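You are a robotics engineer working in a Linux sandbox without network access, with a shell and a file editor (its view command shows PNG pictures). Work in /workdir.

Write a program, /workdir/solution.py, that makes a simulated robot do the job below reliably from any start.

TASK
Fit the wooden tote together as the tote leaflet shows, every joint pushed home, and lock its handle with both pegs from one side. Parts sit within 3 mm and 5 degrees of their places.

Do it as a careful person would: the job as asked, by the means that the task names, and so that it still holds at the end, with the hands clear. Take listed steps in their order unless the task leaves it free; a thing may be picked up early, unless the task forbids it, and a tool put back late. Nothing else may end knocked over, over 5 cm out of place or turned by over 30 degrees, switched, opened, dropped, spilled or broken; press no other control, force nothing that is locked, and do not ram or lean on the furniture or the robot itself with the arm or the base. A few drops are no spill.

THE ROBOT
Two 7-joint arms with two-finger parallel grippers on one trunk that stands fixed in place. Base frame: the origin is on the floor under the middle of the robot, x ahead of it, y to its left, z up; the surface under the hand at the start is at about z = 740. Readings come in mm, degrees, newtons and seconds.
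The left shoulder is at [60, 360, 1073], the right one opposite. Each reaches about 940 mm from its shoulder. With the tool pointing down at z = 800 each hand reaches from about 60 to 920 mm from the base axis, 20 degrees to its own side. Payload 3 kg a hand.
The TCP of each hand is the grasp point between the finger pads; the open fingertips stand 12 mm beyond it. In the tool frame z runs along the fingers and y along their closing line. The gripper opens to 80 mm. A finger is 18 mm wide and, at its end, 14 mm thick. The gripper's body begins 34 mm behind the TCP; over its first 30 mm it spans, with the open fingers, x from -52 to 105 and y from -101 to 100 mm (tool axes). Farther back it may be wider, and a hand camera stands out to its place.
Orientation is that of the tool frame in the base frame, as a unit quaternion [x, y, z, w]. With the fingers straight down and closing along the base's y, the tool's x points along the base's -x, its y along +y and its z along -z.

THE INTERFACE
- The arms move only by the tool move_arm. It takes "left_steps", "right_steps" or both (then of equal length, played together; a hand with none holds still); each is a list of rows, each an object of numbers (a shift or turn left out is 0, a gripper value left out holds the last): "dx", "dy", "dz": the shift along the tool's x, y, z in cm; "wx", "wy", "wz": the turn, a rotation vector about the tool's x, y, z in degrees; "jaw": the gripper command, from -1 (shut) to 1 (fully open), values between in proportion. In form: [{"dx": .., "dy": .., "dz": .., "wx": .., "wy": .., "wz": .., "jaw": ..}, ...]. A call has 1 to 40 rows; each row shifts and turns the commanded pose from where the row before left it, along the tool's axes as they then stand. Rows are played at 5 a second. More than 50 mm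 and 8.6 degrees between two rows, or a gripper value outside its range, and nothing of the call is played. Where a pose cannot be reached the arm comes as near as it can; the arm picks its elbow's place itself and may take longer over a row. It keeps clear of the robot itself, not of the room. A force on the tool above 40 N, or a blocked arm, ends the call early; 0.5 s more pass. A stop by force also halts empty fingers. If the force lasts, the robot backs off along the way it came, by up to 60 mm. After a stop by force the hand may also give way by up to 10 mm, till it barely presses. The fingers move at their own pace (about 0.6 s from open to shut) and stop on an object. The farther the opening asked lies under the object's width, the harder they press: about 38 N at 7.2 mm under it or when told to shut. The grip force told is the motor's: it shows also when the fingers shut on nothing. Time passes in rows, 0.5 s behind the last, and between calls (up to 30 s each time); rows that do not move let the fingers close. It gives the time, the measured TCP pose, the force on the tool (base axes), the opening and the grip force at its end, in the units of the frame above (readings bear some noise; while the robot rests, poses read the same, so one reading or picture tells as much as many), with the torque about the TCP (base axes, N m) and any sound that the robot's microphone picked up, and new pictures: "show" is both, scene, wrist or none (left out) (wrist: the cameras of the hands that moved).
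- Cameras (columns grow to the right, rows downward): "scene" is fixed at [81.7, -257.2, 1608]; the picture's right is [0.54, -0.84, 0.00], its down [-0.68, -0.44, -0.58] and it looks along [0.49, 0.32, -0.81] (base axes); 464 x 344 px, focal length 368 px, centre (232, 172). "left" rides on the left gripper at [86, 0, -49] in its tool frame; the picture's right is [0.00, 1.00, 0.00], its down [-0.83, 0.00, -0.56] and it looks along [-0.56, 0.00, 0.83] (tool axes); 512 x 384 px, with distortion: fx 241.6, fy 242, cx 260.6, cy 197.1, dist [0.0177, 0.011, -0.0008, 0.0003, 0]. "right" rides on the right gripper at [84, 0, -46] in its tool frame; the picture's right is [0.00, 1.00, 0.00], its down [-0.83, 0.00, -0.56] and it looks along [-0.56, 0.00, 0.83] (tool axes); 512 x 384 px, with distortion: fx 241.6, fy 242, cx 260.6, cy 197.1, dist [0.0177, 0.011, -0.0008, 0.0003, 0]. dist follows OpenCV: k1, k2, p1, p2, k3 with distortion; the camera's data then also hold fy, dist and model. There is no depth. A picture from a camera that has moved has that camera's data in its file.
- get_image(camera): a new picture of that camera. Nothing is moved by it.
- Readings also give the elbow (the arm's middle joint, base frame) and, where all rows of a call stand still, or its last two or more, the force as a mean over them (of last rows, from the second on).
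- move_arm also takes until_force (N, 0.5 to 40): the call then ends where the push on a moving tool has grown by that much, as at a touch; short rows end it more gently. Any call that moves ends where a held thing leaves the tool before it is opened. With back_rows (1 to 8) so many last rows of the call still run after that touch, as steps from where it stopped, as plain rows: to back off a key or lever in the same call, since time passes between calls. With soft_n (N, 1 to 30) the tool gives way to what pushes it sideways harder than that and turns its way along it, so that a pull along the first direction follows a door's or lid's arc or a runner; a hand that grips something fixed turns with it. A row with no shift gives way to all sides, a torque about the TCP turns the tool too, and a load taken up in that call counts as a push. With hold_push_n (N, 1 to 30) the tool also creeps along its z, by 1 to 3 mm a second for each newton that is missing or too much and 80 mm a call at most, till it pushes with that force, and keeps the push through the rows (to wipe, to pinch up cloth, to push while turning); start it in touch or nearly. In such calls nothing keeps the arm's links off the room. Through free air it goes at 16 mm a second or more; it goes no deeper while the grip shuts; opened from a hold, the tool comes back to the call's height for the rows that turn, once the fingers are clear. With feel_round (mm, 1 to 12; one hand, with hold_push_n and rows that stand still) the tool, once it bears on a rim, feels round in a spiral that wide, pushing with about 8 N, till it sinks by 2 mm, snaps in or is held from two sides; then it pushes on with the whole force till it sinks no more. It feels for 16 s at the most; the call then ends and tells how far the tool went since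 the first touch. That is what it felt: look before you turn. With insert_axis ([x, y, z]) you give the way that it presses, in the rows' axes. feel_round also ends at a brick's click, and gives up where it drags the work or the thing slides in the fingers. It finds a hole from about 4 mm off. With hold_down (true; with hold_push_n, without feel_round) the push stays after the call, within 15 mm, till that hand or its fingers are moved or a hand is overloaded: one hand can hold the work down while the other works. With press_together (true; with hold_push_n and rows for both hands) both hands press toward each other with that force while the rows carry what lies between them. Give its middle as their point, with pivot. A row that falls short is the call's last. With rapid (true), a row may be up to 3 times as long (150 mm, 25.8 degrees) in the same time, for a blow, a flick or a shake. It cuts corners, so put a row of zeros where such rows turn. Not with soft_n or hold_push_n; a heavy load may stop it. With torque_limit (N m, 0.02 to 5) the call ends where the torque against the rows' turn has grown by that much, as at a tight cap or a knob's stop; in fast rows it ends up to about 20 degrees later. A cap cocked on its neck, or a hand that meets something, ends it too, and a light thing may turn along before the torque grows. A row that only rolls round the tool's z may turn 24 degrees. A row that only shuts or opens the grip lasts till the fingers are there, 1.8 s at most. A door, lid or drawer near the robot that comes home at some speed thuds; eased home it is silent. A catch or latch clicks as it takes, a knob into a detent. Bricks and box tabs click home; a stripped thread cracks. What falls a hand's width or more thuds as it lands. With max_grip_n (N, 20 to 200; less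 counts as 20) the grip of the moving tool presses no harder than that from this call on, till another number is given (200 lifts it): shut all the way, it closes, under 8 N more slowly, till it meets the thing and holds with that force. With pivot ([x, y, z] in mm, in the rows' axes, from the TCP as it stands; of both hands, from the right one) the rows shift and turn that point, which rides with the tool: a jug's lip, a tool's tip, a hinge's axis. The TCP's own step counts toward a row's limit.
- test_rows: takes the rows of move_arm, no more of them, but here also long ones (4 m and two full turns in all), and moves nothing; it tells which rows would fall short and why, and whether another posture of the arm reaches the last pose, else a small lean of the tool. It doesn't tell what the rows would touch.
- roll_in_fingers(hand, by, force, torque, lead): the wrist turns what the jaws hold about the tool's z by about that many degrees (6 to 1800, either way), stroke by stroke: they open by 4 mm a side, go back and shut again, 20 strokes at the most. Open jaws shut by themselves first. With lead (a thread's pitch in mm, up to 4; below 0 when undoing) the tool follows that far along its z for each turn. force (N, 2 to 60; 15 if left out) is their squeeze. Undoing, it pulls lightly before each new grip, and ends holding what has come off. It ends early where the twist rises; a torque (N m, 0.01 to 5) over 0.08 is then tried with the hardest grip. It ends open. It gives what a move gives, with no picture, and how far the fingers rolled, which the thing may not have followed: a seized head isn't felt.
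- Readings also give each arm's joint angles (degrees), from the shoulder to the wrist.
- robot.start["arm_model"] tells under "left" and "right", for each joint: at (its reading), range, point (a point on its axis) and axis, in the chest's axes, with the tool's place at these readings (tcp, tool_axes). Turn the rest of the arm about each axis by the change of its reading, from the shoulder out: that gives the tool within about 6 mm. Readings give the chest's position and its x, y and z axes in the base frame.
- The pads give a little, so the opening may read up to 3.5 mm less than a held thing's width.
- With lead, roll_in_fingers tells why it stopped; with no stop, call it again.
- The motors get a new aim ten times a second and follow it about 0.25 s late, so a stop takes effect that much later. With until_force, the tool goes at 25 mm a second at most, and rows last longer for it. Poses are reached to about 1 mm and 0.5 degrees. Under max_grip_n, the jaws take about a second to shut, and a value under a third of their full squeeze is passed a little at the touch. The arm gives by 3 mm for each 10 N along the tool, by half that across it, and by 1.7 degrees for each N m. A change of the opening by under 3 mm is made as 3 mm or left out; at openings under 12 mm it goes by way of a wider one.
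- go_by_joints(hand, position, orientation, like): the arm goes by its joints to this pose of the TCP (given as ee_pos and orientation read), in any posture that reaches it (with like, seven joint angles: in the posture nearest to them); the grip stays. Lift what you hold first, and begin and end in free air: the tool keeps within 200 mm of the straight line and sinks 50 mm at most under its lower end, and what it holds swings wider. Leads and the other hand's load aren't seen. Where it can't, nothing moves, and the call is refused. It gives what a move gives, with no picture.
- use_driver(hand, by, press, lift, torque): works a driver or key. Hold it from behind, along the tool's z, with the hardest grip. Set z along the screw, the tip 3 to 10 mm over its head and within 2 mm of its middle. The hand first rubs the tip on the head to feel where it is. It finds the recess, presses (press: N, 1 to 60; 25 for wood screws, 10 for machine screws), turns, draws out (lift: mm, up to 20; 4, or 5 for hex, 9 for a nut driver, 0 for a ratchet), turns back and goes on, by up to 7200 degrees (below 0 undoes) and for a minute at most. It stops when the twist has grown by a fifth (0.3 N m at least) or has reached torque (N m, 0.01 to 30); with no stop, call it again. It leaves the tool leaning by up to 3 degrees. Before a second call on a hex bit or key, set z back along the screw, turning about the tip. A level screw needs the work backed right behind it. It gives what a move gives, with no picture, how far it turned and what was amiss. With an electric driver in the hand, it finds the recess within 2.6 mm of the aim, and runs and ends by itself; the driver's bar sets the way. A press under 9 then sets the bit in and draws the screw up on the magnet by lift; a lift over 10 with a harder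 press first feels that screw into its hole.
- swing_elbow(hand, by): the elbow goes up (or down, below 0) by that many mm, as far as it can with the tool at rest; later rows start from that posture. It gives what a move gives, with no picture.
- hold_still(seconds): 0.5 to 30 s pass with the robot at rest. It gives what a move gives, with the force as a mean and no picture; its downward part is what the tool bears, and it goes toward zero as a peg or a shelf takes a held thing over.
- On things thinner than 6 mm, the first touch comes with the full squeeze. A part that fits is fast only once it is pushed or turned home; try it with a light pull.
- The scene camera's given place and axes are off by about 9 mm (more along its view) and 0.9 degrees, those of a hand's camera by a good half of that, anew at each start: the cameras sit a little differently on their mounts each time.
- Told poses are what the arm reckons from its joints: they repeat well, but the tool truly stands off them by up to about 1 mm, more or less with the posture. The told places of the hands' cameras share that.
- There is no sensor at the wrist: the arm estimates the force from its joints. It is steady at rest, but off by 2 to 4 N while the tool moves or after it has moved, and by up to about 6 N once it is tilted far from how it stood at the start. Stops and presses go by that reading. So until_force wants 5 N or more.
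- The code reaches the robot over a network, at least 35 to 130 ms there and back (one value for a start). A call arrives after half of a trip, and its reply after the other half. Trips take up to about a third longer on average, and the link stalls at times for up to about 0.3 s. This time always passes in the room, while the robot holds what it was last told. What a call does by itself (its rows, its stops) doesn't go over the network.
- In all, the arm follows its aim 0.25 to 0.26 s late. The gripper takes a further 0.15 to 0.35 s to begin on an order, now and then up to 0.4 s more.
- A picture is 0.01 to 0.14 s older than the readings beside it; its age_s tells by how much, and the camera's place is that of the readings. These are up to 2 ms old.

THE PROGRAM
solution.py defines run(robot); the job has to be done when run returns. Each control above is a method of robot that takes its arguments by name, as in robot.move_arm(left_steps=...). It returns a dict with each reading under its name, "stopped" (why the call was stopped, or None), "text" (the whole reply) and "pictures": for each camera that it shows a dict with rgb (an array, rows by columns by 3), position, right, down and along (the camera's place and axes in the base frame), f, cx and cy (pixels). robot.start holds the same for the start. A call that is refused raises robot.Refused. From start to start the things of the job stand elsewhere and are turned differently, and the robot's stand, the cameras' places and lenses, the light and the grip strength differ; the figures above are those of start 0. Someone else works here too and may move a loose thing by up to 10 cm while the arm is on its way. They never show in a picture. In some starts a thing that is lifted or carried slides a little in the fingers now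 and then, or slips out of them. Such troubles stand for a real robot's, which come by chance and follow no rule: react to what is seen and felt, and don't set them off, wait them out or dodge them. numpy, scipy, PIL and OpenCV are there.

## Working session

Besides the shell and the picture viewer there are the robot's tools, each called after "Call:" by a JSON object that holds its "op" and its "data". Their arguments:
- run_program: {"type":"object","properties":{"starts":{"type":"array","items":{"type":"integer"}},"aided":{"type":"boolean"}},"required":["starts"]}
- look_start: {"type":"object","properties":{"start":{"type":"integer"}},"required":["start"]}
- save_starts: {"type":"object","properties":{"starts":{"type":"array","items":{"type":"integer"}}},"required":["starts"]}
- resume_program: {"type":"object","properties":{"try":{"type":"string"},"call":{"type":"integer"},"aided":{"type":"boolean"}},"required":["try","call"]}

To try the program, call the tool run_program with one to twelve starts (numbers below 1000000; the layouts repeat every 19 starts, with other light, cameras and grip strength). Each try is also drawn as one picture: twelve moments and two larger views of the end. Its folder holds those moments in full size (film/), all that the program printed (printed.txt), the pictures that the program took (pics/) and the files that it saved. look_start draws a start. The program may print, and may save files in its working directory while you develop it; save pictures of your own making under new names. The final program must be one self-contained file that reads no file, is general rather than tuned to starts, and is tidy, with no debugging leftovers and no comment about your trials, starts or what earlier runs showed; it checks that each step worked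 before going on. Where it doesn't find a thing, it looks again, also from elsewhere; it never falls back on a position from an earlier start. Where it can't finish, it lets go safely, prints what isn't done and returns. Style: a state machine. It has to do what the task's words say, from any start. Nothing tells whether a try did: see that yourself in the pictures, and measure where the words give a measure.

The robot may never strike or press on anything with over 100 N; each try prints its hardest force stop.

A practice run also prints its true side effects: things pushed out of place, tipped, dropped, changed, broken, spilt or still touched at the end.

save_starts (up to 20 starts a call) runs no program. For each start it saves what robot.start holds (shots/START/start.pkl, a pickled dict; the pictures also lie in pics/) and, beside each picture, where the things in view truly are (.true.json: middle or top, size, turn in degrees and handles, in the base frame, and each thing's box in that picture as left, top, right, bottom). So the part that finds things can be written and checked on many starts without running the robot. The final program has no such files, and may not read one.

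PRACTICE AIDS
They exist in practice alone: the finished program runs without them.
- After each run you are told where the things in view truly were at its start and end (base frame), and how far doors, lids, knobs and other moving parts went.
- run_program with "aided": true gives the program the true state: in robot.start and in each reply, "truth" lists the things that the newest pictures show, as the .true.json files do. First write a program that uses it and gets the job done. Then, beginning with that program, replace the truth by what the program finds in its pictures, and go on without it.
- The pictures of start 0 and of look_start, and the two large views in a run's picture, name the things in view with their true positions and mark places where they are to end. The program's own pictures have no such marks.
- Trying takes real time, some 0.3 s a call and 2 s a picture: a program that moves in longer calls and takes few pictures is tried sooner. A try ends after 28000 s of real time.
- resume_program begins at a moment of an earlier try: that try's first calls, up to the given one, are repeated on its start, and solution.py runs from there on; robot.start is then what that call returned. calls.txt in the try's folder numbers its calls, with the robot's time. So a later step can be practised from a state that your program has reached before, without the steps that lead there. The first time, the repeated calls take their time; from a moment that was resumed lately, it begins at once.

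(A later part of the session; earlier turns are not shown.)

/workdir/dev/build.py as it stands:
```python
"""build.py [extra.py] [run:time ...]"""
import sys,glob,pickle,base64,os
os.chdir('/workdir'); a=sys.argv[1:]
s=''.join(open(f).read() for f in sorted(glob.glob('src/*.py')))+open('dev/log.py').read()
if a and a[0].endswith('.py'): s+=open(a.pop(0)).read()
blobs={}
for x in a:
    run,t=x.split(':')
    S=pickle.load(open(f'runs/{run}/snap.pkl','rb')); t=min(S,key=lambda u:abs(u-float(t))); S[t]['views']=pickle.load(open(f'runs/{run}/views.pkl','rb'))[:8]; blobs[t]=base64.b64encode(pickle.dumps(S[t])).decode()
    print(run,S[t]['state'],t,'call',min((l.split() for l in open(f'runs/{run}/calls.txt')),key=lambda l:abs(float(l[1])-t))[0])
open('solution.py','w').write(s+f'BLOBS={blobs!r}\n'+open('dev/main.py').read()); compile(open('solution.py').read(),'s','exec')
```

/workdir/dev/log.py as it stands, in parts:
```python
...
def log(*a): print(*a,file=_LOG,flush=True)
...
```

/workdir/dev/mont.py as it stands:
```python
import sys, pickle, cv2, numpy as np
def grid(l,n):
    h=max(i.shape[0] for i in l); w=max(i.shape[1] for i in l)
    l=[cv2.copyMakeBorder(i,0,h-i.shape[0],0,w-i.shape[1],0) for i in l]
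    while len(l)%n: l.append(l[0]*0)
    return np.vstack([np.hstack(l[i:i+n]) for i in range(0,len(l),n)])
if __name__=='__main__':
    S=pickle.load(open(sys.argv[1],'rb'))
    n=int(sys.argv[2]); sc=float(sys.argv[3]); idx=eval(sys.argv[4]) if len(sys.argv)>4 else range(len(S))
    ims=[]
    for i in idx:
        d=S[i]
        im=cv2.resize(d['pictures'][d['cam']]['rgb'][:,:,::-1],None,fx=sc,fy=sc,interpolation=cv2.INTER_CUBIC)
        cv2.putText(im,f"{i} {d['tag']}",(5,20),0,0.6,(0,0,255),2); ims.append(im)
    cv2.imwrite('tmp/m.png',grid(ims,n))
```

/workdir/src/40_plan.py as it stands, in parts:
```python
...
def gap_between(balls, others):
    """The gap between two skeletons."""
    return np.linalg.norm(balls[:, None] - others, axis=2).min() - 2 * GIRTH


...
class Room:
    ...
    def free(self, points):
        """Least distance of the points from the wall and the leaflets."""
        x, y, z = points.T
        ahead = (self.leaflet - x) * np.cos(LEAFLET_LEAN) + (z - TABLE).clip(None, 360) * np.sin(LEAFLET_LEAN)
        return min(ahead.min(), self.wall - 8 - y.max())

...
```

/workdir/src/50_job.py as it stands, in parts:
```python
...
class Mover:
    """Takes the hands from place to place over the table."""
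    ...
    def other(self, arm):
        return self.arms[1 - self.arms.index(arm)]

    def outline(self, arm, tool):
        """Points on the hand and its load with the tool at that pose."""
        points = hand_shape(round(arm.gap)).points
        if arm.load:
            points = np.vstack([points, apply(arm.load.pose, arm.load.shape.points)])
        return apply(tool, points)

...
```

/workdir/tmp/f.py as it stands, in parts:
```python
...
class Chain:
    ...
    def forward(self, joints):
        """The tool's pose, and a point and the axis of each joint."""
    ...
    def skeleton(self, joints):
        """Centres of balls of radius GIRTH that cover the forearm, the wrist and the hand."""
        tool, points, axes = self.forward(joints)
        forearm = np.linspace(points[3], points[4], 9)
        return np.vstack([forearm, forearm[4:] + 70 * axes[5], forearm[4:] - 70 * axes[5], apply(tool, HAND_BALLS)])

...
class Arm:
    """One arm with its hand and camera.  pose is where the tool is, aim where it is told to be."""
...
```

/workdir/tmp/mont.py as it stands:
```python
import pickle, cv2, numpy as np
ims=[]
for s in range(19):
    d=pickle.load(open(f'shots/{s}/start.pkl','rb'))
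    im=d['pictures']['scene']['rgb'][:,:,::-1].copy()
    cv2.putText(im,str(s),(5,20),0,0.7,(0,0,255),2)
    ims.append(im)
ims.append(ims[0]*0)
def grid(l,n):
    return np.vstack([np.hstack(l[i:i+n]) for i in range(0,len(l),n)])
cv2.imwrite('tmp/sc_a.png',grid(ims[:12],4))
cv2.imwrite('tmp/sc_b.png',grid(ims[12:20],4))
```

```bash
cd /workdir && cp -r src tmp/src_bak12 && ls src && grep -n "def swing_room" -B14 -A42 src/*.py | cut -d- -f2- | grep -n "log(" ; cat dev/log.py | head -60; cat dev/main.py; cat dev/ed.py; cat dev/t58.py
```

```text
00_head.py
10_shapes.py
20_fit.py
25_spot.py
30_arm.py
40_plan.py
50_job.py
# ---- dev instrumentation
import pickle as _pk, time as _tm, traceback as _tb, base64 as _b64
_LOG=open('log.txt','w'); _VIEWS=[]; _T0=_tm.time(); _N=[0]; _TRUE={}; _SNAP={}; BIAS={}; _NOW=[0]
np.set_printoptions(precision=2,suppress=True,linewidth=220)
def log(*a): print(*a,file=_LOG,flush=True)
def show(T): return f"{T[:3,3].round(2)} yaw {heading(T):.2f} tilt {np.degrees(T[2,:2]).round(2)}"
def told(b): return f"m {b.match:.2f}/{b.count} {(untwist(inv(b.first)@b.frame)*[1,1,1,57,57,57]).round(1)}"
_NAMES={'peg':'locking peg','long stand':'long board stand','short stand':'short board stand','peg rest':'peg rest'}
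def check(t):
    P=t.place()
    c=apply(P,t.shape.bounds.mean(0)); L=[np.array(x['centre']) for x in _TRUE.get('now',[]) if x['name']==_NAMES.get(t.kind,'tote '+t.kind)]
    return 'true-est '+str(min((p-c for p in L),key=np.linalg.norm).round(1)) if L else ''
def true_peg(J):
    if J.part.kind!='peg': return ''
    S=J.home(); g=lambda n:sorted((apply(inv(S),np.array(x['centre'],float)) for x in _TRUE.get('now',[]) if x['name']==n),key=lambda p:abs(p[1]))
    P,E=g('locking peg'),g('tote end')
    return f'TRUE short {E[0][0]-6-P[0][0]:.0f} end {(E[0]-(30,0,-61)).round(1)}' if P and E else ''
_view0=Arm.view
def _view(self,reply):
    v=_view0(self,reply)
    v.id=len(_VIEWS); p=dict(reply['pictures'][self.hand]); p['rgb']=cv2.imencode('.png',p['rgb'])[1]
    tr=reply.get('truth'); _TRUE['now']=tr if isinstance(tr,list) else sum((x if isinstance(x,list) else x.get('things',[]) for x in tr.values()),[]) if tr else []
    _VIEWS.append(dict(hand=self.hand,picture=p,tool=v.tool,gap=self.gap,told=self.told_mount,mount=getattr(self,'mount',self.told_mount).copy(),joints=self.joints,truth=_TRUE['now'],t=reply.get('time_s'),
        things=[(t.kind,t.place(v)) for t in _JOB[0].room.things] if _JOB else []))
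    return v
Arm.view=_view; _JOB=[]
def dump(): _pk.dump(_VIEWS,open('views.pkl','wb')); _pk.dump(_SNAP,open('snap.pkl','wb'))
_read0=Arm.read
def _read(self,reply):
    _read0(self,reply); _NOW[0]=reply['time_s']; self.squeeze=reply[self.hand+'_gripper_force']; self.torque=np.array(reply[self.hand+'_ft_torque'])
    t=reply.get('text','')
    for l in t.split('\n'):
        if 'click' in l or 'thud' in l or 'sound' in l: log('    SOUND',l[:200])
    if reply.get('stopped'): log('    STOP',self.hand,reply['stopped'][:150])
Arm.read=_read
def _enc(x,memo):
    if isinstance(x,(list,tuple,set)): return type(x)(_enc(y,memo) for y in x) if type(x) in (list,tuple) else [_enc(y,memo) for y in x]
    if isinstance(x,collections.Counter): return {}
    if isinstance(x,dict): return {k:_enc(v,memo) for k,v in x.items()}
    if isinstance(x,View): return ('view',x.id)
    if isinstance(x,cKDTree): return ('tree',np.int16(x.data[::5]))
    if type(x).__name__ in globals() and hasattr(x,'__dict__') and type(x).__module__==Job.__module__:
        if id(x) not in memo:
            memo[id(x)]=None; memo[id(x)]=(type(x).__name__,{k:_enc(v,memo) for k,v in vars(x).items() if k not in ('robot','shape','grid')})
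        return f'@{id(x)}'
    return x
def snapshot(J,state):
    _JOB[:]=[J]
    log(f'== {state.__name__} t={_NOW[0]} real={_tm.time()-_T0:.0f}')
    memo={}; root=_enc(J,memo); _SNAP[_NOW[0]]=dict(state=state.__name__,memo=_pk.dumps(memo),root=root)
def _blank(robot): return object.__new__(Job)
def restore(robot,blob):
    S=_pk.loads(_b64.b64decode(blob))
    memo=_pk.loads(S['memo']); O={f'@{i}':_blank(robot) if c=='Job' else object.__new__(globals()[c]) for i,(c,_) in memo.items()}
    _late=[]
    def dec(x):
        if isinstance(x,str): return O.get(x,x)
        if type(x) is tuple and len(x)==2 and isinstance(x[0],str) and x[0]=='tree': return cKDTree(x[1])
        if type(x) is tuple and len(x)==2 and isinstance(x[0],str) and x[0]=='view':
            d=S['views'][min(x[1],7)]; v=object.__new__(View); _late.append((v,d)); return v
def run(robot):
    try:
        if robot.start['time_s']>1: J,st=restore(robot,BLOBS[min(BLOBS,key=lambda t:abs(t-robot.start['time_s']))])
        else: J=Job(robot); st=J.survey
        if 'experiment' in globals(): experiment(J,st)
        else: J.run(st)
    except Exception: log(_tb.format_exc())
    log('END',_NOW[0]); dump()
def sub(p,a,b):
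    p='/workdir/'+p; s=open(p).read(); assert s.count(a)==1,(p,a,s.count(a)); open(p,'w').write(s.replace(a,b))
def between(p,a,b,new):
    p='/workdir/'+p; s=open(p).read(); i=s.index(a); j=s.index(b,i) if b else len(s); open(p,'w').write(s[:i]+new+s[j:])
from lib import *
J=snap(sys.argv[1],float(sys.argv[2])); p=J.part if len(sys.argv)<4 else [t for t in J.loose() if t.kind==sys.argv[3]][int(sys.argv[4])]; room=J.room
print(p.kind,show(p.pose))
for t in room.things: print('  ',t.kind,show(t.pose),t in J.tote)
R=sorted(((room.hand_room(p.pose@g.onset,g.opening,[p]),pick_cost(room,p,g),g) for g in GRABS[p.kind]+GRIPS[p.kind][::3] if (p.pose@g.onset)[2,2]<-0.5),key=lambda r:(r[1],-r[0]))
for r,c,g in R[:6]: print(round(r,1),round(c,1),g.name,[round(room.posture(a,g.way(p.pose,0,90))[0],1) for a in J.arms])
t0=time.time(); r=plan_relay(room,J.arms,p,[J.tote[0].pose@f for f in open_seats(J.tote,p.kind)]); print(r[0],[x.name for x in r[2:4]],time.time()-t0)
for f in open_seats(J.tote,p.kind):
    print('put',sorted((round(g.cost+c+put_posture(room,a,p.kind,g.tool,pose)[0],1),a.hand) for a in J.arms for g in GRIPS[p.kind] for c,_,pose in put_costs(room,p,g.tool,g.width,J.tote[0].pose@f) if c<NO_WAY)[:3])
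for r,c,g in [x for x in R if x[2].name[2]==0 and x[2].name[4]==0][:12:2]:
    print(g.name[0],[(t.kind,round(c,1)) for t in room.things if t is not p and (c:=clearance(hand_shape(g.opening),p.pose@g.onset,[t]))<6])
```

```bash
cd /workdir && cat >> dev/log.py <<'E'
_swing_room0=Mover.swing_room
def _swing_room(self,arm,first,last):
    r=_swing_room0(self,arm,first,last)
    if r<12:
        o=self.other(arm).chain.skeleton(self.other(arm).joints); L=np.linspace(first,last,16)
        log('    SWINGROOM',arm.hand,first.round(),last.round(),'\n      free',np.round([self.room.free(self.outline(arm,arm.chain.forward(j)[0])) for j in L]),'\n      gap',np.round([gap_between(arm.chain.skeleton(j),o) for j in L]))
    return r
Mover.swing_room=_swing_room
_swing0=Arm.swing
def _swing(self,target,joints):
    class R:
        Refused=self.robot.Refused
        def go_by_joints(_,**k):
            try: return rob.go_by_joints(**k)
            except rob.Refused as e: log('    REFUSED',self.hand,self.joints.round(),joints.round(),str(e)[:300]); raise
    rob=self.robot; self.robot=R()
    try: return _swing0(self,target,joints)
    finally: self.robot=rob
Arm.swing=_swing
E
grep -n "REFUSED\|def swing" src/*.py dev/log.py; python dev/build.py
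```

```text
src/30_arm.py:155:    def swing(self, target, joints):
src/30_arm.py:161:            log("    REFUSED", why, self.joints, joints, show(self.pose), show(target))
src/50_job.py:35:    def swing_room(self, arm, first, last):
src/50_job.py:41:    def swing_over(self, arm, target, joints, split=True):
dev/log.py:95:            except rob.Refused as e: log('    REFUSED',self.hand,self.joints.round(),joints.round(),str(e)[:300]); raise
```

Call:
{"op": "run_program", "data": {"starts": [345678,901234,123456,789012,152,61234]}}

```text
start 345678: the program ran to its end; ended at 748 s after 505 calls; force stops 0; side effects: none; picture: runs/067_start345678/film.png
truly, at the start (base frame, mm): tote floor middle [624.0, 83.0, 749.0], turned -89.0 degrees; tote end middle [609.0, 436.0, 819.0], turned 26.0 degrees; tote side middle [700.0, -224.0, 788.0], turned -112.0 degrees; tote divider middle [654.0, 343.0, 788.0], turned 26.0 degrees; locking peg middle [519.0, -197.0, 760.0], turned 97.0 degrees; tote end middle [631.0, 389.0, 819.0], turned 26.0 degrees; tote side middle [748.0, -243.0, 788.0], turned -112.0 degrees; tote divider middle [676.0, 298.0, 788.0], turned 26.0 degrees; locking peg middle [525.0, -246.0, 760.0], turned 97.0 degrees; tote lid middle [774.0, 142.0, 756.0], turned -17.0 degrees; tote handle middle [444.0, 66.0, 755.0], turned -70.0 degrees; wing nut middle [559.0, -480.0, 752.0], turned 110.0 degrees; round spacer middle [632.0, -485.0, 750.0], turned 90.0 degrees; peg rest middle [525.0, -221.0, 750.0], turned -83.0 degrees; wing nut middle [559.0, -555.0, 752.0], turned 110.0 degrees; round spacer middle [702.0, -485.0, 750.0], turned 90.0 degrees
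truly, at the end (base frame, mm): tote floor middle [628.0, 83.0, 749.0], turned -89.0 degrees; tote end middle [630.0, -17.0, 817.0], turned 1.0 degrees; tote side middle [678.0, 84.0, 786.0], turned -89.0 degrees; tote divider middle [627.0, 122.0, 786.0], turned 1.0 degrees; locking peg middle [624.0, -17.0, 878.0], turned 91.0 degrees; tote end middle [626.0, 183.0, 817.0], turned 1.0 degrees; tote side middle [578.0, 82.0, 786.0], turned -89.0 degrees; tote divider middle [628.0, 45.0, 786.0], turned -179.0 degrees; locking peg middle [620.0, 184.0, 877.0], turned 91.0 degrees; tote lid middle [627.0, 84.0, 824.0], turned 91.0 degrees; tote handle middle [628.0, 84.0, 878.0], turned -89.0 degrees

start 901234: the program ran to its end; ended at 1017 s after 617 calls; force stops 0; side effects: none; picture: runs/067_start901234/film.png
truly, at the start (base frame, mm): tote floor middle [499.0, 98.0, 749.0], turned -66.0 degrees; tote end middle [600.0, 444.0, 819.0], turned -33.0 degrees; tote side middle [655.0, -192.0, 788.0], turned -84.0 degrees; tote divider middle [544.0, 356.0, 788.0], turned -33.0 degrees; locking peg middle [467.0, -143.0, 760.0], turned 81.0 degrees; tote end middle [572.0, 400.0, 819.0], turned -33.0 degrees; tote side middle [707.0, -186.0, 788.0], turned -84.0 degrees; tote divider middle [517.0, 314.0, 788.0], turned -33.0 degrees; locking peg middle [460.0, -191.0, 760.0], turned 81.0 degrees; tote lid middle [745.0, 122.0, 756.0], turned 60.0 degrees; tote handle middle [789.0, -90.0, 755.0], turned -90.0 degrees; peg rest middle [466.0, -168.0, 750.0], turned -99.0 degrees; long board stand middle [558.0, 379.0, 758.0], turned -123.0 degrees; short board stand middle [681.0, -189.0, 758.0], turned 6.0 degrees; wing nut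 middle [559.0, -480.0, 752.0], turned 110.0 degrees; round spacer middle [632.0, -485.0, 750.0], turned 90.0 degrees
truly, at the end (base frame, mm): tote floor middle [500.0, 99.0, 749.0], turned -66.0 degrees; tote end middle [541.0, 7.0, 817.0], turned -156.0 degrees; tote side middle [454.0, 78.0, 786.0], turned -66.0 degrees; tote divider middle [484.0, 133.0, 786.0], turned 24.0 degrees; locking peg middle [535.0, 4.0, 877.0], turned 114.0 degrees; tote end middle [459.0, 190.0, 817.0], turned -156.0 degrees; tote side middle [546.0, 119.0, 786.0], turned 114.0 degrees; tote divider middle [515.0, 64.0, 786.0], turned -156.0 degrees; locking peg middle [454.0, 188.0, 878.0], turned 114.0 degrees; tote lid middle [499.0, 99.0, 824.0], turned 114.0 degrees; tote handle middle [500.0, 98.0, 878.0], turned -66.0 degrees
Trouble: the hand was stopped as it rose.
Trouble: the divider slipped out of the fingers.
Trouble: the handle slipped out of the fingers.

start 123456: the program ran to its end; ended at 736 s after 521 calls; force stops 0; side effects: none; picture: runs/067_start123456/film.png
truly, at the start (base frame, mm): tote floor middle [529.0, 172.0, 749.0], turned -146.0 degrees; tote end middle [646.0, 535.0, 819.0], turned 18.0 degrees; tote side middle [652.0, -161.0, 788.0], turned -96.0 degrees; tote divider middle [678.0, 436.0, 788.0], turned 18.0 degrees; locking peg middle [566.0, -158.0, 760.0], turned 72.0 degrees; tote end middle [662.0, 486.0, 819.0], turned 18.0 degrees; tote side middle [704.0, -167.0, 788.0], turned -96.0 degrees; tote divider middle [693.0, 388.0, 788.0], turned 18.0 degrees; locking peg middle [551.0, -205.0, 760.0], turned 72.0 degrees; tote lid middle [761.0, 211.0, 756.0], turned -13.0 degrees; tote handle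 middle [792.0, -25.0, 755.0], turned -85.0 degrees; wing nut middle [559.0, -380.0, 752.0], turned 110.0 degrees; round spacer middle [632.0, -385.0, 750.0], turned 90.0 degrees; peg rest middle [562.0, -183.0, 750.0], turned -108.0 degrees; wing nut middle [559.0, -455.0, 752.0], turned 110.0 degrees; round spacer middle [632.0, -455.0, 750.0], turned 90.0 degrees
truly, at the end (base frame, mm): tote floor middle [532.0, 169.0, 749.0], turned -147.0 degrees; tote end middle [449.0, 114.0, 817.0], turned -57.0 degrees; tote side middle [505.0, 211.0, 786.0], turned -147.0 degrees; tote divider middle [564.0, 189.0, 786.0], turned -57.0 degrees; locking peg middle [445.0, 119.0, 877.0], turned 33.0 degrees; tote end middle [616.0, 224.0, 817.0], turned -57.0 degrees; tote side middle [560.0, 127.0, 786.0], turned -147.0 degrees; tote divider middle [500.0, 148.0, 786.0], turned -57.0 degrees; locking peg middle [613.0, 229.0, 878.0], turned 33.0 degrees; tote lid middle [533.0, 169.0, 825.0], turned 33.0 degrees; tote handle middle [532.0, 169.0, 878.0], turned 33.0 degrees; wing nut middle [559.0, -455.0, 752.0], turned 110.0 degrees; wing nut middle [559.0, -380.0, 752.0], turned 110.0 degrees

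start 789012: the program ran to its end; ended at 1170 s after 745 calls; force stops 0; side effects: none; picture: runs/067_start789012/film.png
truly, at the start (base frame, mm): tote floor middle [546.0, 217.0, 749.0], turned -164.0 degrees; tote end middle [604.0, 528.0, 819.0], turned 2.0 degrees; tote side middle [654.0, -130.0, 788.0], turned -88.0 degrees; tote divider middle [608.0, 424.0, 788.0], turned 2.0 degrees; locking peg middle [543.0, -85.0, 760.0], turned 86.0 degrees; tote end middle [606.0, 476.0, 819.0], turned 2.0 degrees; tote side middle [706.0, -129.0, 788.0], turned -88.0 degrees; tote divider middle [610.0, 374.0, 788.0], turned 2.0 degrees; locking peg middle [540.0, -134.0, 760.0], turned 86.0 degrees; tote lid middle [779.0, 329.0, 756.0], turned 1.0 degrees; tote handle middle [790.0, -4.0, 755.0], turned -96.0 degrees; short board stand middle [680.0, -129.0, 758.0], turned 2.0 degrees; peg rest middle [544.0, -110.0, 750.0], turned -94.0 degrees; long board stand middle [607.0, 451.0, 758.0], turned -88.0 degrees; round spacer middle [632.0, -385.0, 750.0], turned 90.0 degrees; wing nut middle [559.0, -380.0, 752.0], turned 110.0 degrees
truly, at the end (base frame, mm): tote floor middle [550.0, 218.0, 749.0], turned -165.0 degrees; tote end middle [454.0, 192.0, 817.0], turned -75.0 degrees; tote side middle [537.0, 267.0, 786.0], turned 15.0 degrees; tote divider middle [587.0, 228.0, 786.0], turned 105.0 degrees; locking peg middle [456.0, 187.0, 877.0], turned -165.0 degrees; tote end middle [647.0, 245.0, 817.0], turned -75.0 degrees; tote side middle [563.0, 170.0, 786.0], turned -165.0 degrees; tote divider middle [514.0, 208.0, 786.0], turned -75.0 degrees; locking peg middle [648.0, 239.0, 877.0], turned -166.0 degrees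; tote lid middle [551.0, 218.0, 824.0], turned 15.0 degrees; tote handle middle [551.0, 219.0, 878.0], turned -165.0 degrees; wing nut middle [559.0, -455.0, 752.0], turned 110.0 degrees; wing nut middle [559.0, -380.0, 752.0], turned 110.0 degrees
Trouble: the divider slipped out of the fingers.
Trouble: the peg did not go in.

start 152: the program ran to its end; ended at 738 s after 507 calls; force stops 0; side effects: none; picture: runs/067_start152/film.png
truly, at the start (base frame, mm): tote floor middle [545.0, 139.0, 749.0], turned -162.0 degrees; tote end middle [640.0, 558.0, 819.0], turned -26.0 degrees; tote side middle [651.0, -138.0, 788.0], turned -87.0 degrees; tote divider middle [594.0, 465.0, 788.0], turned -26.0 degrees; locking peg middle [466.0, -100.0, 760.0], turned 88.0 degrees; tote end middle [617.0, 511.0, 819.0], turned -26.0 degrees; tote side middle [703.0, -136.0, 788.0], turned -87.0 degrees; tote divider middle [572.0, 420.0, 788.0], turned -26.0 degrees; locking peg middle [465.0, -149.0, 760.0], turned 88.0 degrees; tote lid middle [759.0, 242.0, 756.0], turned 6.0 degrees; tote handle middle [776.0, -18.0, 755.0], turned 90.0 degrees; short board stand middle [677.0, -137.0, 758.0], turned 3.0 degrees; round spacer middle [632.0, -385.0, 750.0], turned 90.0 degrees; wing nut middle [559.0, -380.0, 752.0], turned 110.0 degrees; round spacer middle [702.0, -385.0, 750.0], turned 90.0 degrees; round spacer middle [772.0, -385.0, 750.0], turned 90.0 degrees
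truly, at the end (base frame, mm): tote floor middle [547.0, 136.0, 749.0], turned -161.0 degrees; tote end middle [642.0, 168.0, 817.0], turned 109.0 degrees; tote side middle [531.0, 183.0, 786.0], turned -161.0 degrees; tote divider middle [583.0, 148.0, 786.0], turned -71.0 degrees; locking peg middle [451.0, 110.0, 877.0], turned 19.0 degrees; tote end middle [453.0, 104.0, 817.0], turned -71.0 degrees; tote side middle [564.0, 89.0, 786.0], turned -161.0 degrees; tote divider middle [511.0, 124.0, 786.0], turned -71.0 degrees; locking peg middle [641.0, 174.0, 877.0], turned 19.0 degrees; tote lid middle [547.0, 135.0, 824.0], turned 19.0 degrees; tote handle middle [548.0, 136.0, 878.0], turned 19.0 degrees; wing nut middle [559.0, -455.0, 752.0], turned 110.0 degrees; wing nut middle [559.0, -380.0, 752.0], turned 110.0 degrees

start 61234: the program ran to its end; ended at 780 s after 532 calls; force stops 0; side effects: none; picture: runs/067_start61234/film.png
truly, at the start (base frame, mm): tote floor middle [530.0, 275.0, 749.0], turned 6.0 degrees; tote end middle [597.0, 576.0, 819.0], turned 31.0 degrees; tote side middle [695.0, -117.0, 788.0], turned -92.0 degrees; tote divider middle [650.0, 487.0, 788.0], turned 31.0 degrees; locking peg middle [580.0, -87.0, 760.0], turned 52.0 degrees; tote end middle [624.0, 532.0, 819.0], turned 31.0 degrees; tote side middle [747.0, -118.0, 788.0], turned -92.0 degrees; tote divider middle [676.0, 444.0, 788.0], turned 31.0 degrees; locking peg middle [550.0, -126.0, 760.0], turned 52.0 degrees; tote lid middle [768.0, 333.0, 756.0], turned -98.0 degrees; tote handle middle [826.0, 92.0, 755.0], turned -86.0 degrees; peg rest middle [568.0, -109.0, 750.0], turned -128.0 degrees; short board stand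 middle [721.0, -117.0, 758.0], turned -2.0 degrees; wing nut middle [609.0, -330.0, 752.0], turned 110.0 degrees; round spacer middle [682.0, -335.0, 750.0], turned 90.0 degrees; round spacer middle [752.0, -335.0, 750.0], turned 90.0 degrees
truly, at the end (base frame, mm): tote floor middle [532.0, 276.0, 749.0], turned 5.0 degrees; tote end middle [632.0, 286.0, 817.0], turned -85.0 degrees; tote side middle [527.0, 326.0, 786.0], turned -175.0 degrees; tote divider middle [494.0, 273.0, 786.0], turned -84.0 degrees; locking peg middle [433.0, 261.0, 877.0], turned -175.0 degrees; tote end middle [432.0, 267.0, 817.0], turned 95.0 degrees; tote side middle [537.0, 227.0, 786.0], turned -175.0 degrees; tote divider middle [570.0, 280.0, 786.0], turned -84.0 degrees; locking peg middle [632.0, 280.0, 877.0], turned -175.0 degrees; tote lid middle [533.0, 276.0, 824.0], turned -175.0 degrees; tote handle middle [532.0, 277.0, 878.0], turned 5.0 degrees
```

```bash
cd /workdir; grep -c "SWINGROOM\|REFUSED" runs/067_*/log.txt; grep -n -B6 -A3 "STOP" runs/067_start901234/log.txt | cut -c1-260 | head -40; grep -h -A2 "SWINGROOM" runs/067_*/log.txt | cut -c1-200 | head -24; sed -n 60,84p dev/log.py | cut -c1-260; cat dev/lib.py | cut -c1-220; awk '$2>110 && $2<260' runs/066_start345678/calls.txt | awk '{printf "%s:%s%s ", $1,$2,($4=="go_by_joints"?"J":"")}'; grep "^==" runs/067_start345678/log.txt | head -14 | tr '\n' ';'
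```

```text
runs/067_start123456/log.txt:2
runs/067_start152/log.txt:2
runs/067_start345678/log.txt:2
runs/067_start61234/log.txt:0
runs/067_start789012/log.txt:2
runs/067_start901234/log.txt:2
14-  see end 9 m 0.88/552 [ 0.  0.  0.  0. -0. -0.] 
15-  see end 10 m 0.86/700 [0. 0. 0. 0. 0. 0.] 
16-  gap 59.7 [1.1 1.2 0.4]
17-  in hand 11 m 0.93/264 [-0.2 -0.3 -0.3 -0.  -0.2 -0.2] 59.7
18-  stand m 0.84/114 [ 0.   0.3  0.2 -0.  -0.   0. ]
19-== bring t=79.9 real=116
20:    STOP left stopped in row 4 (left hand): the held thing left the tool; the commanded pose is now the measured one
21-Trouble: the hand was stopped as it rose
22-== recover t=81.5 real=118
23-LOST end [ 570.6  399.6 1070.6] yaw 57.33 tilt [0.35 0.32] from [571.08 399.96 759.34] yaw -32.56 tilt [-0.06  0.12]
--
181-== choose t=418.9 real=431
182-choose divider left 5.5 ((30, 0, 49), 0, 40, 0, 0) 14
183-== fetch t=418.9 real=432
184-  see divider 60 m 1.00/176 [ 0.9 -0.1 -0.2 -0.1 -1.6  0. ] 
185-  see divider 61 m 1.00/296 [-0.4  0.   0.   0.   0.9  0. ] 
186-  gap 11.7 [ 0.   0.  -0.3]
187:    STOP left stopped in row 1 (left hand): the held thing left the tool; the commanded pose is now the measured one
188-Trouble: the divider slipped out of the fingers
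189-== recover t=437.5 real=447
190-LOST divider [543.  298.1 898.1] yaw 146.70 tilt [37.24 -0.99] from [515.93 312.9  759.62] yaw -32.51 tilt [-0.6  -1.35]
--
265-== choose t=673.6 real=671
266-choose handle right 4.0 ((0, 0, 7), 0, 0, 14, 10) 0
267-== fetch t=673.6 real=671
268-  see handle 92 m 0.88/566 [ 0. -0.  0.  0.  0.  0.] 
269-  see handle 93 m 0.89/808 [ 0.  0.  0.  0. -0.  0.] 
270-  gap 25.8 [-0.6  1.8  2.3]
271:    STOP right stopped in row 4 (right hand): the held thing left the tool; the commanded pose is now the measured one
272-Trouble: the handle slipped out of the fingers
273-== recover t=696.6 real=688
274-LOST handle [774.8 -90.8 801.4] yaw -89.93 tilt [ 0.09 -9.93] from [789.35 -90.81 754.94] yaw 89.79 tilt [0.03 0.02]
    SWINGROOM left [  4.  12.  10. 122.  -2.  47.  49.] [-17.  18.  -0. 112.  -0.  51.  91.] 
      free [261. 250. 239. 229. 221. 214. 197. 177. 157. 138. 120. 102.  80.  56.  32.   9.] 
      gap [458. 469. 479. 491. 502. 513. 525. 537. 548. 560. 572. 585. 593. 598. 603. 609.]
--
    SWINGROOM left [-14.  11.  -3. 104.   1.  65.  91.] [ 33. -16.   0. 135.  -0.  60.  67.] 
      free [  9.  47.  84. 122. 157. 186. 215. 243. 271. 297. 314. 333. 353. 375. 397. 420.] 
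      gap [592. 582. 573. 554. 534. 515. 498. 481. 465. 449. 428. 405. 384. 365. 349. 334.]
--
    SWINGROOM left [ 31.  -4.   2. 142.  -0.  42.  52.] [-17.  14.  -0. 120. -18.  37.  60.] 
      free [418. 399. 378. 356. 336. 316. 293. 267. 240. 211. 181. 148. 114.  80.  45.  11.] 
      gap [353. 365. 381. 398. 418. 439. 456. 472. 488. 506. 524. 543. 563. 582. 592. 603.]
--
    SWINGROOM left [-15.   6.  -2. 113. -14.  51.  55.] [  15.   19.    0.   91.    9.   83. -148.] 
      free [ 10.  31.  40.  55.  78. 102. 127. 158. 182. 197. 204. 204. 208. 219. 225. 230.] 
      gap [583. 580. 578. 574. 566. 556. 544. 533. 521. 509. 496. 483. 470. 457. 444. 430.]
            d=S['views'][min(x[1],7)]; v=object.__new__(View); _late.append((v,d)); return v
        if type(x) in (list,tuple): return type(x)(dec(y) for y in x)
        return {k:dec(v) for k,v in x.items()} if isinstance(x,dict) else x
    for i,(c,d) in memo.items():
        o=O[f'@{i}']; vars(o).update(dec(d))
        if c=='Thing': o.shape=SHAPES[o.kind]
        if c=='Arm': o.table_tint=getattr(o,'table_tint',np.array([-0.06,-0.12,5.0]))
        if c=='Arm': o.robot=robot; aim=o.aim; o.read(robot.start); o.aim=aim
    J=O[S['root']]; _JOB[:]=[J]
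    for v,d in _late:
        _VIEWS.append(d); v.id=len(_VIEWS)-1; p=dict(d['picture']); p['rgb']=cv2.imdecode(p['rgb'],1)
        v.__init__(J.arms[HANDS.index(d['hand'])],p,d['tool'],d['gap']); v.load=None
    if not hasattr(J,'drags'):
        J.drags=0; J.way=None
        J.room.bare=cKDTree(np.stack(np.meshgrid(np.arange(340,J.room.leaflet,4),np.arange(-300,J.room.wall,4)),-1).reshape(-1,2))
        for a in J.arms: a.grip=J.grip
    if not hasattr(J,'surveyed'): J.surveyed=([],J.room.copy())
    if not hasattr(J,'troubles'): J.troubles=0; J.meeting=None
    J.room.failed=collections.Counter()
    if 'upgrade' in globals(): upgrade(J)
    return J,getattr(J,S['state'])
_swing_room0=Mover.swing_room
def _swing_room(self,arm,first,last):
    r=_swing_room0(self,arm,first,last)
    if r<12:
import glob, pickle, sys, time
exec(''.join(open(f).read() for f in sorted(glob.glob('/workdir/src/*.py'))))
from mont import grid
np.set_printoptions(precision=2,suppress=True,linewidth=200)
_A=np.radians(34.23)
M0=np.eye(4); M0[:3,:3]=np.array([[0,1,0],[-np.cos(_A),0,-np.sin(_A)],[-np.sin(_A),0,np.cos(_A)]]).T; M0[:3,3]=86,0,-49.3
class FakeArm:
    def __init__(s,name): s.name=name; s.mount=M0.copy(); s.told_mount=M0.copy(); s.pose=np.eye(4); s.load=None; s.table_tint=np.array([-0.06,-0.12,5.0])
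def oldviews(path,arms):
    out=[]
    for d in pickle.load(open(path,'rb')):
        if 'tcp' not in d: out.append(None); continue
        p=d['pictures'][d['cam']]; u,_,vt=np.linalg.svd(np.array([p['right'],p['down'],p['along']]).T)
        T=np.eye(4); T[:3,:3]=u@vt@M0[:3,:3].T; T[:3,3]=d['tcp'][0]
        gap=d['last'][d['cam']+'_finger_gap'] if 'last' in d else 80
        v=View(arms[d['cam']],p,T,gap); v.d=d; out.append(v)
    return out
def draw(view,things,k=2,others=None,label=None):
    im=cv2.resize(view.rgb[:,:,::-1],None,fx=k,fy=k,interpolation=cv2.INTER_CUBIC)
    tones=view.light
    for t in things:
        P,W=visible_edges(view,t,list(things)+list(others or []))
        if not len(P): continue
        T=t.place(view); uv=view.project(apply(T,P))[0]; al=view.project(apply(T,P+W))[0]-uv
        off,c=find_edges(tones,uv,unit(al)[:,::-1]*(-1,1),2)
        for p,o,cc in zip(uv,off,c):
            col=(0,255,0) if abs(o)<0.6 and cc>3 else ((255,255,0) if cc<=3 else (255,0,255))
            cv2.circle(im,tuple((((p+.5)*k-.5)*16).astype(int)),14 if k>1 else 8,col,-1,cv2.LINE_AA,4)
    if label: cv2.putText(im,label,(5,18),0,0.55,(0,0,255),2)
    return im
def rect(v,T,w,h,k=6,plane='xz',gain=1.0):
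    from v0 import ticks
    a,b=np.meshgrid(np.arange(-w*k,w*k+1)/k,np.arange(h[1]*k,h[0]*k-1,-1)/k)
    P=np.zeros((a.size,3)); P[:,'xyz'.index(plane[0])]=a.ravel(); P[:,'xyz'.index(plane[1])]=b.ravel()
    uv=v.pixels(apply(inv(v.camera)@T,P)).reshape(*a.shape,2).astype(np.float32)
    return ticks(cv2.remap(v.rgb[:,:,::-1].copy(),uv[...,0],uv[...,1],cv2.INTER_CUBIC),w,h,k,gain)
def at(x,y,z,yaw): return shift(x,y,z)@turn(Z,yaw)
def show(T): return f"{T[:3,3].round(2)} yaw {heading(T):.2f} tilt {np.degrees(T[2,:2]).round(2)}"

def load(path):
    D=pickle.load(open(path+'/views.pkl','rb')); arms={}; V=[]
    for d in D:
        if d['hand'] not in arms:
            a=arms[d['hand']]=FakeArm(d['hand']); a.hand=d['hand']; a.told_mount=d['told']; a.mount=d['told'].copy()
        if d['picture']['rgb'].ndim<3: d['picture']['rgb']=cv2.imdecode(d['picture']['rgb'],1)
        v=View(arms[d['hand']],d['picture'],d['tool'],d['gap']); v.d=d; v.id=len(V); V.append(v)
    for a in arms.values(): balance(a,V[:8])
    return V,arms
def sheet(V,n=4,k=1.0,path='/workdir/tmp/m.png'):
    ims=[]
    for i,v in enumerate(V):
        im=cv2.resize(v.rgb[:,:,::-1],None,fx=k,fy=k,interpolation=cv2.INTER_AREA if k<1 else cv2.INTER_CUBIC); cv2.putText(im,str(i),(5,18),0,.6,(0,0,255),2); ims.append(im)
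    cv2.imwrite(path,grid(ims,n))
def ortho(V,z=740,xs=(250,1200),ys=(-600,950),res=2.5):
    gx,gy=np.meshgrid(np.arange(xs[1],xs[0],-res),np.arange(ys[1],ys[0],-res),indexing='ij')
    P=np.c_[gx.ravel(),gy.ravel(),np.full(gx.size,z)]
    out=np.zeros((gx.size,3),np.uint8); best=np.full(gx.size,-1.)
    for v in V:
        uv,ok=v.project(P); q=unit(v.camera[:3,3]-P)[:,2]*ok
        m=ok&(q>best); best[m]=q[m]; i=uv[m].round().astype(int); out[m]=v.rgb[i[:,1],i[:,0],::-1]
    im=out.reshape(*gx.shape,3).copy()
    for x in range(300,1200,100): cv2.putText(im,str(x),(0,int((xs[1]-x)/res)+4),0,.35,(0,255,255),1); cv2.line(im,(28,int((xs[1]-x)/res)),(im.shape[1],int((xs[1]-x)/res)),(0,160,160),1) if x%200==0 else 0
    for y in range(-400,1000,200): cv2.putText(im,str(y),(int((ys[1]-y)/res)-10,im.shape[0]-4),0,.35,(0,255,255),1); cv2.line(im,(int((ys[1]-y)/res),0),(int((ys[1]-y)/res),im.shape[0]-15),(0,160,160),1)
    return im
import json
def truth(s):
    out={}
    for f in glob.glob(f'/workdir/shots/{s%19}/pics/*.true.json'):
        for t in json.load(open(f))['things']: out[(t['name'],tuple(t['centre']))]=t
    return list(out.values())
def true_scene(s):
    """Room built from the saved truth and survey fits."""
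    T=truth(s); th=[]; g=lambda n:[t for t in T if t['name']==n]
    for n,k,z in (('tote floor','floor',758),('tote end','end',760),('tote side','side',760),('tote divider','divider',760),('tote lid','lid',746),('tote handle','handle',755)):
        for t in g(n): th.append(Thing(k,at(*t['centre'][:2],z,t['yaw']+(90 if k=='lid' else 0))))
    for t in g('locking peg'): th.append(Thing('peg',at(*t['centre'][:2],760,t['yaw']-90)@shift(-24)))
    of=lambda k:[t for t in th if t.kind==k]
    d=max(of('divider'),key=lambda t:t.pose[1,3]); th.append(Thing('long stand',d.pose@shift(0,27,-20)))
    d=of('side'); T0=d[0].pose.copy(); T0[:3,3]=(d[0].pose[:3,3]+d[1].pose[:3,3])/2; th.append(Thing('short stand',T0@shift(z=-20)))
    d=of('peg'); T0=d[0].pose.copy(); T0[:3,3]=(d[0].pose[:3,3]+d[1].pose[:3,3])/2; th.append(Thing('peg rest',T0@shift(27,0,-20)))
    w=max((t['centre'] for t in g('wing nut')),key=lambda c:c[1])
    r=Room(th); r.wall,r.leaflet=w[1]+1030,w[0]+288
    r.bare=cKDTree(np.stack(np.meshgrid(np.arange(340,r.leaflet,4),np.arange(-300,r.wall,4)),-1).reshape(-1,2)); return r
def fake_arms():
    st=pickle.load(open('/workdir/shots/0/start.pkl','rb')); A=[]
    for h in HANDS:
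        a=FakeArm(h); a.hand=h; a.side=1 if h=='left' else -1; a.chain=Chain(st,h); A.append(a)
    return A
QUIET=[]
def log(*a): QUIET or print(*a)
def told(b): return f"m {b.match:.2f}/{b.count} {(untwist(inv(b.first)@b.frame)*[1,1,1,57,57,57]).round(1)}"
def check(t): return ''
def snap(run,t):
    S=pickle.load(open(f'/workdir/runs/{run}/snap.pkl','rb')); S=S[min(S,key=lambda u:abs(u-t))]
    memo=pickle.loads(S['memo']); O={f'@{i}':object.__new__(globals()[c]) for i,(c,_) in memo.items()}
    def dec(x):
        if isinstance(x,str): return O.get(x,x)
        if type(x) is tuple and len(x)==2 and isinstance(x[0],str) and x[0]=='tree': return cKDTree(x[1])
        if type(x) in (list,tuple): return type(x)(dec(y) for y in x)
        return {k:dec(v) for k,v in x.items()} if isinstance(x,dict) else x
    for i,(c,d) in memo.items():
        o=O[f'@{i}']; vars(o).update(dec(d))
        if c=='Thing': o.shape=SHAPES[o.kind]
    J=O[S['root']]; J.room.failed=collections.Counter(); return J
61:111.7J 62:113.5 63:114.3 64:115.3 65:116.8 66:117.8 67:120.0 68:121.8 69:123.3 70:124.4 71:125.5 72:126.5 73:128.5 74:130.0 75:131.3 76:133.0J 77:134.6J 78:135.4 79:138.1J 80:138.9 81:139.9 82:142.1J 83:143.7 84:144.7 85:147.5J 86:148.3 87:149.3 88:151.9J 89:152.8 90:155.5J 91:156.3 92:157.3 93:159.6J 94:160.4 95:161.4 96:164.3J 97:165.1 98:166.1 99:192.1J 100:192.9 101:195.4J 102:196.2 103:197.3 104:200.2J 105:201.0 106:202.1 107:213.9 108:218.6J 109:219.6 110:220.7 111:222.7 112:224.3 113:225.7 114:227.1J 115:228.4J 116:229.3 117:231.9J 118:232.8 119:233.8 120:236.0J 121:237.6 122:238.6 123:241.3J 124:242.2 125:243.2 126:245.8J 127:246.6 128:249.3J 129:250.2 130:251.2 131:253.3J 132:254.1 133:255.1 134:258.0J 135:258.9 == survey t=0.0 real=0;== arrange t=32.7 real=82;== choose t=32.7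 real=99;== fetch t=32.7 real=100;== bring t=80.6 real=123;== align t=85.3 real=129;== insert t=92.5 real=137;== release t=114.0 real=160;== check t=117.5 real=161;== choose t=118.5 real=162;== fetch t=118.5 real=163;== bring t=136.7 real=177;== align t=143.0 real=183;== insert t=155.3 real=198;
```

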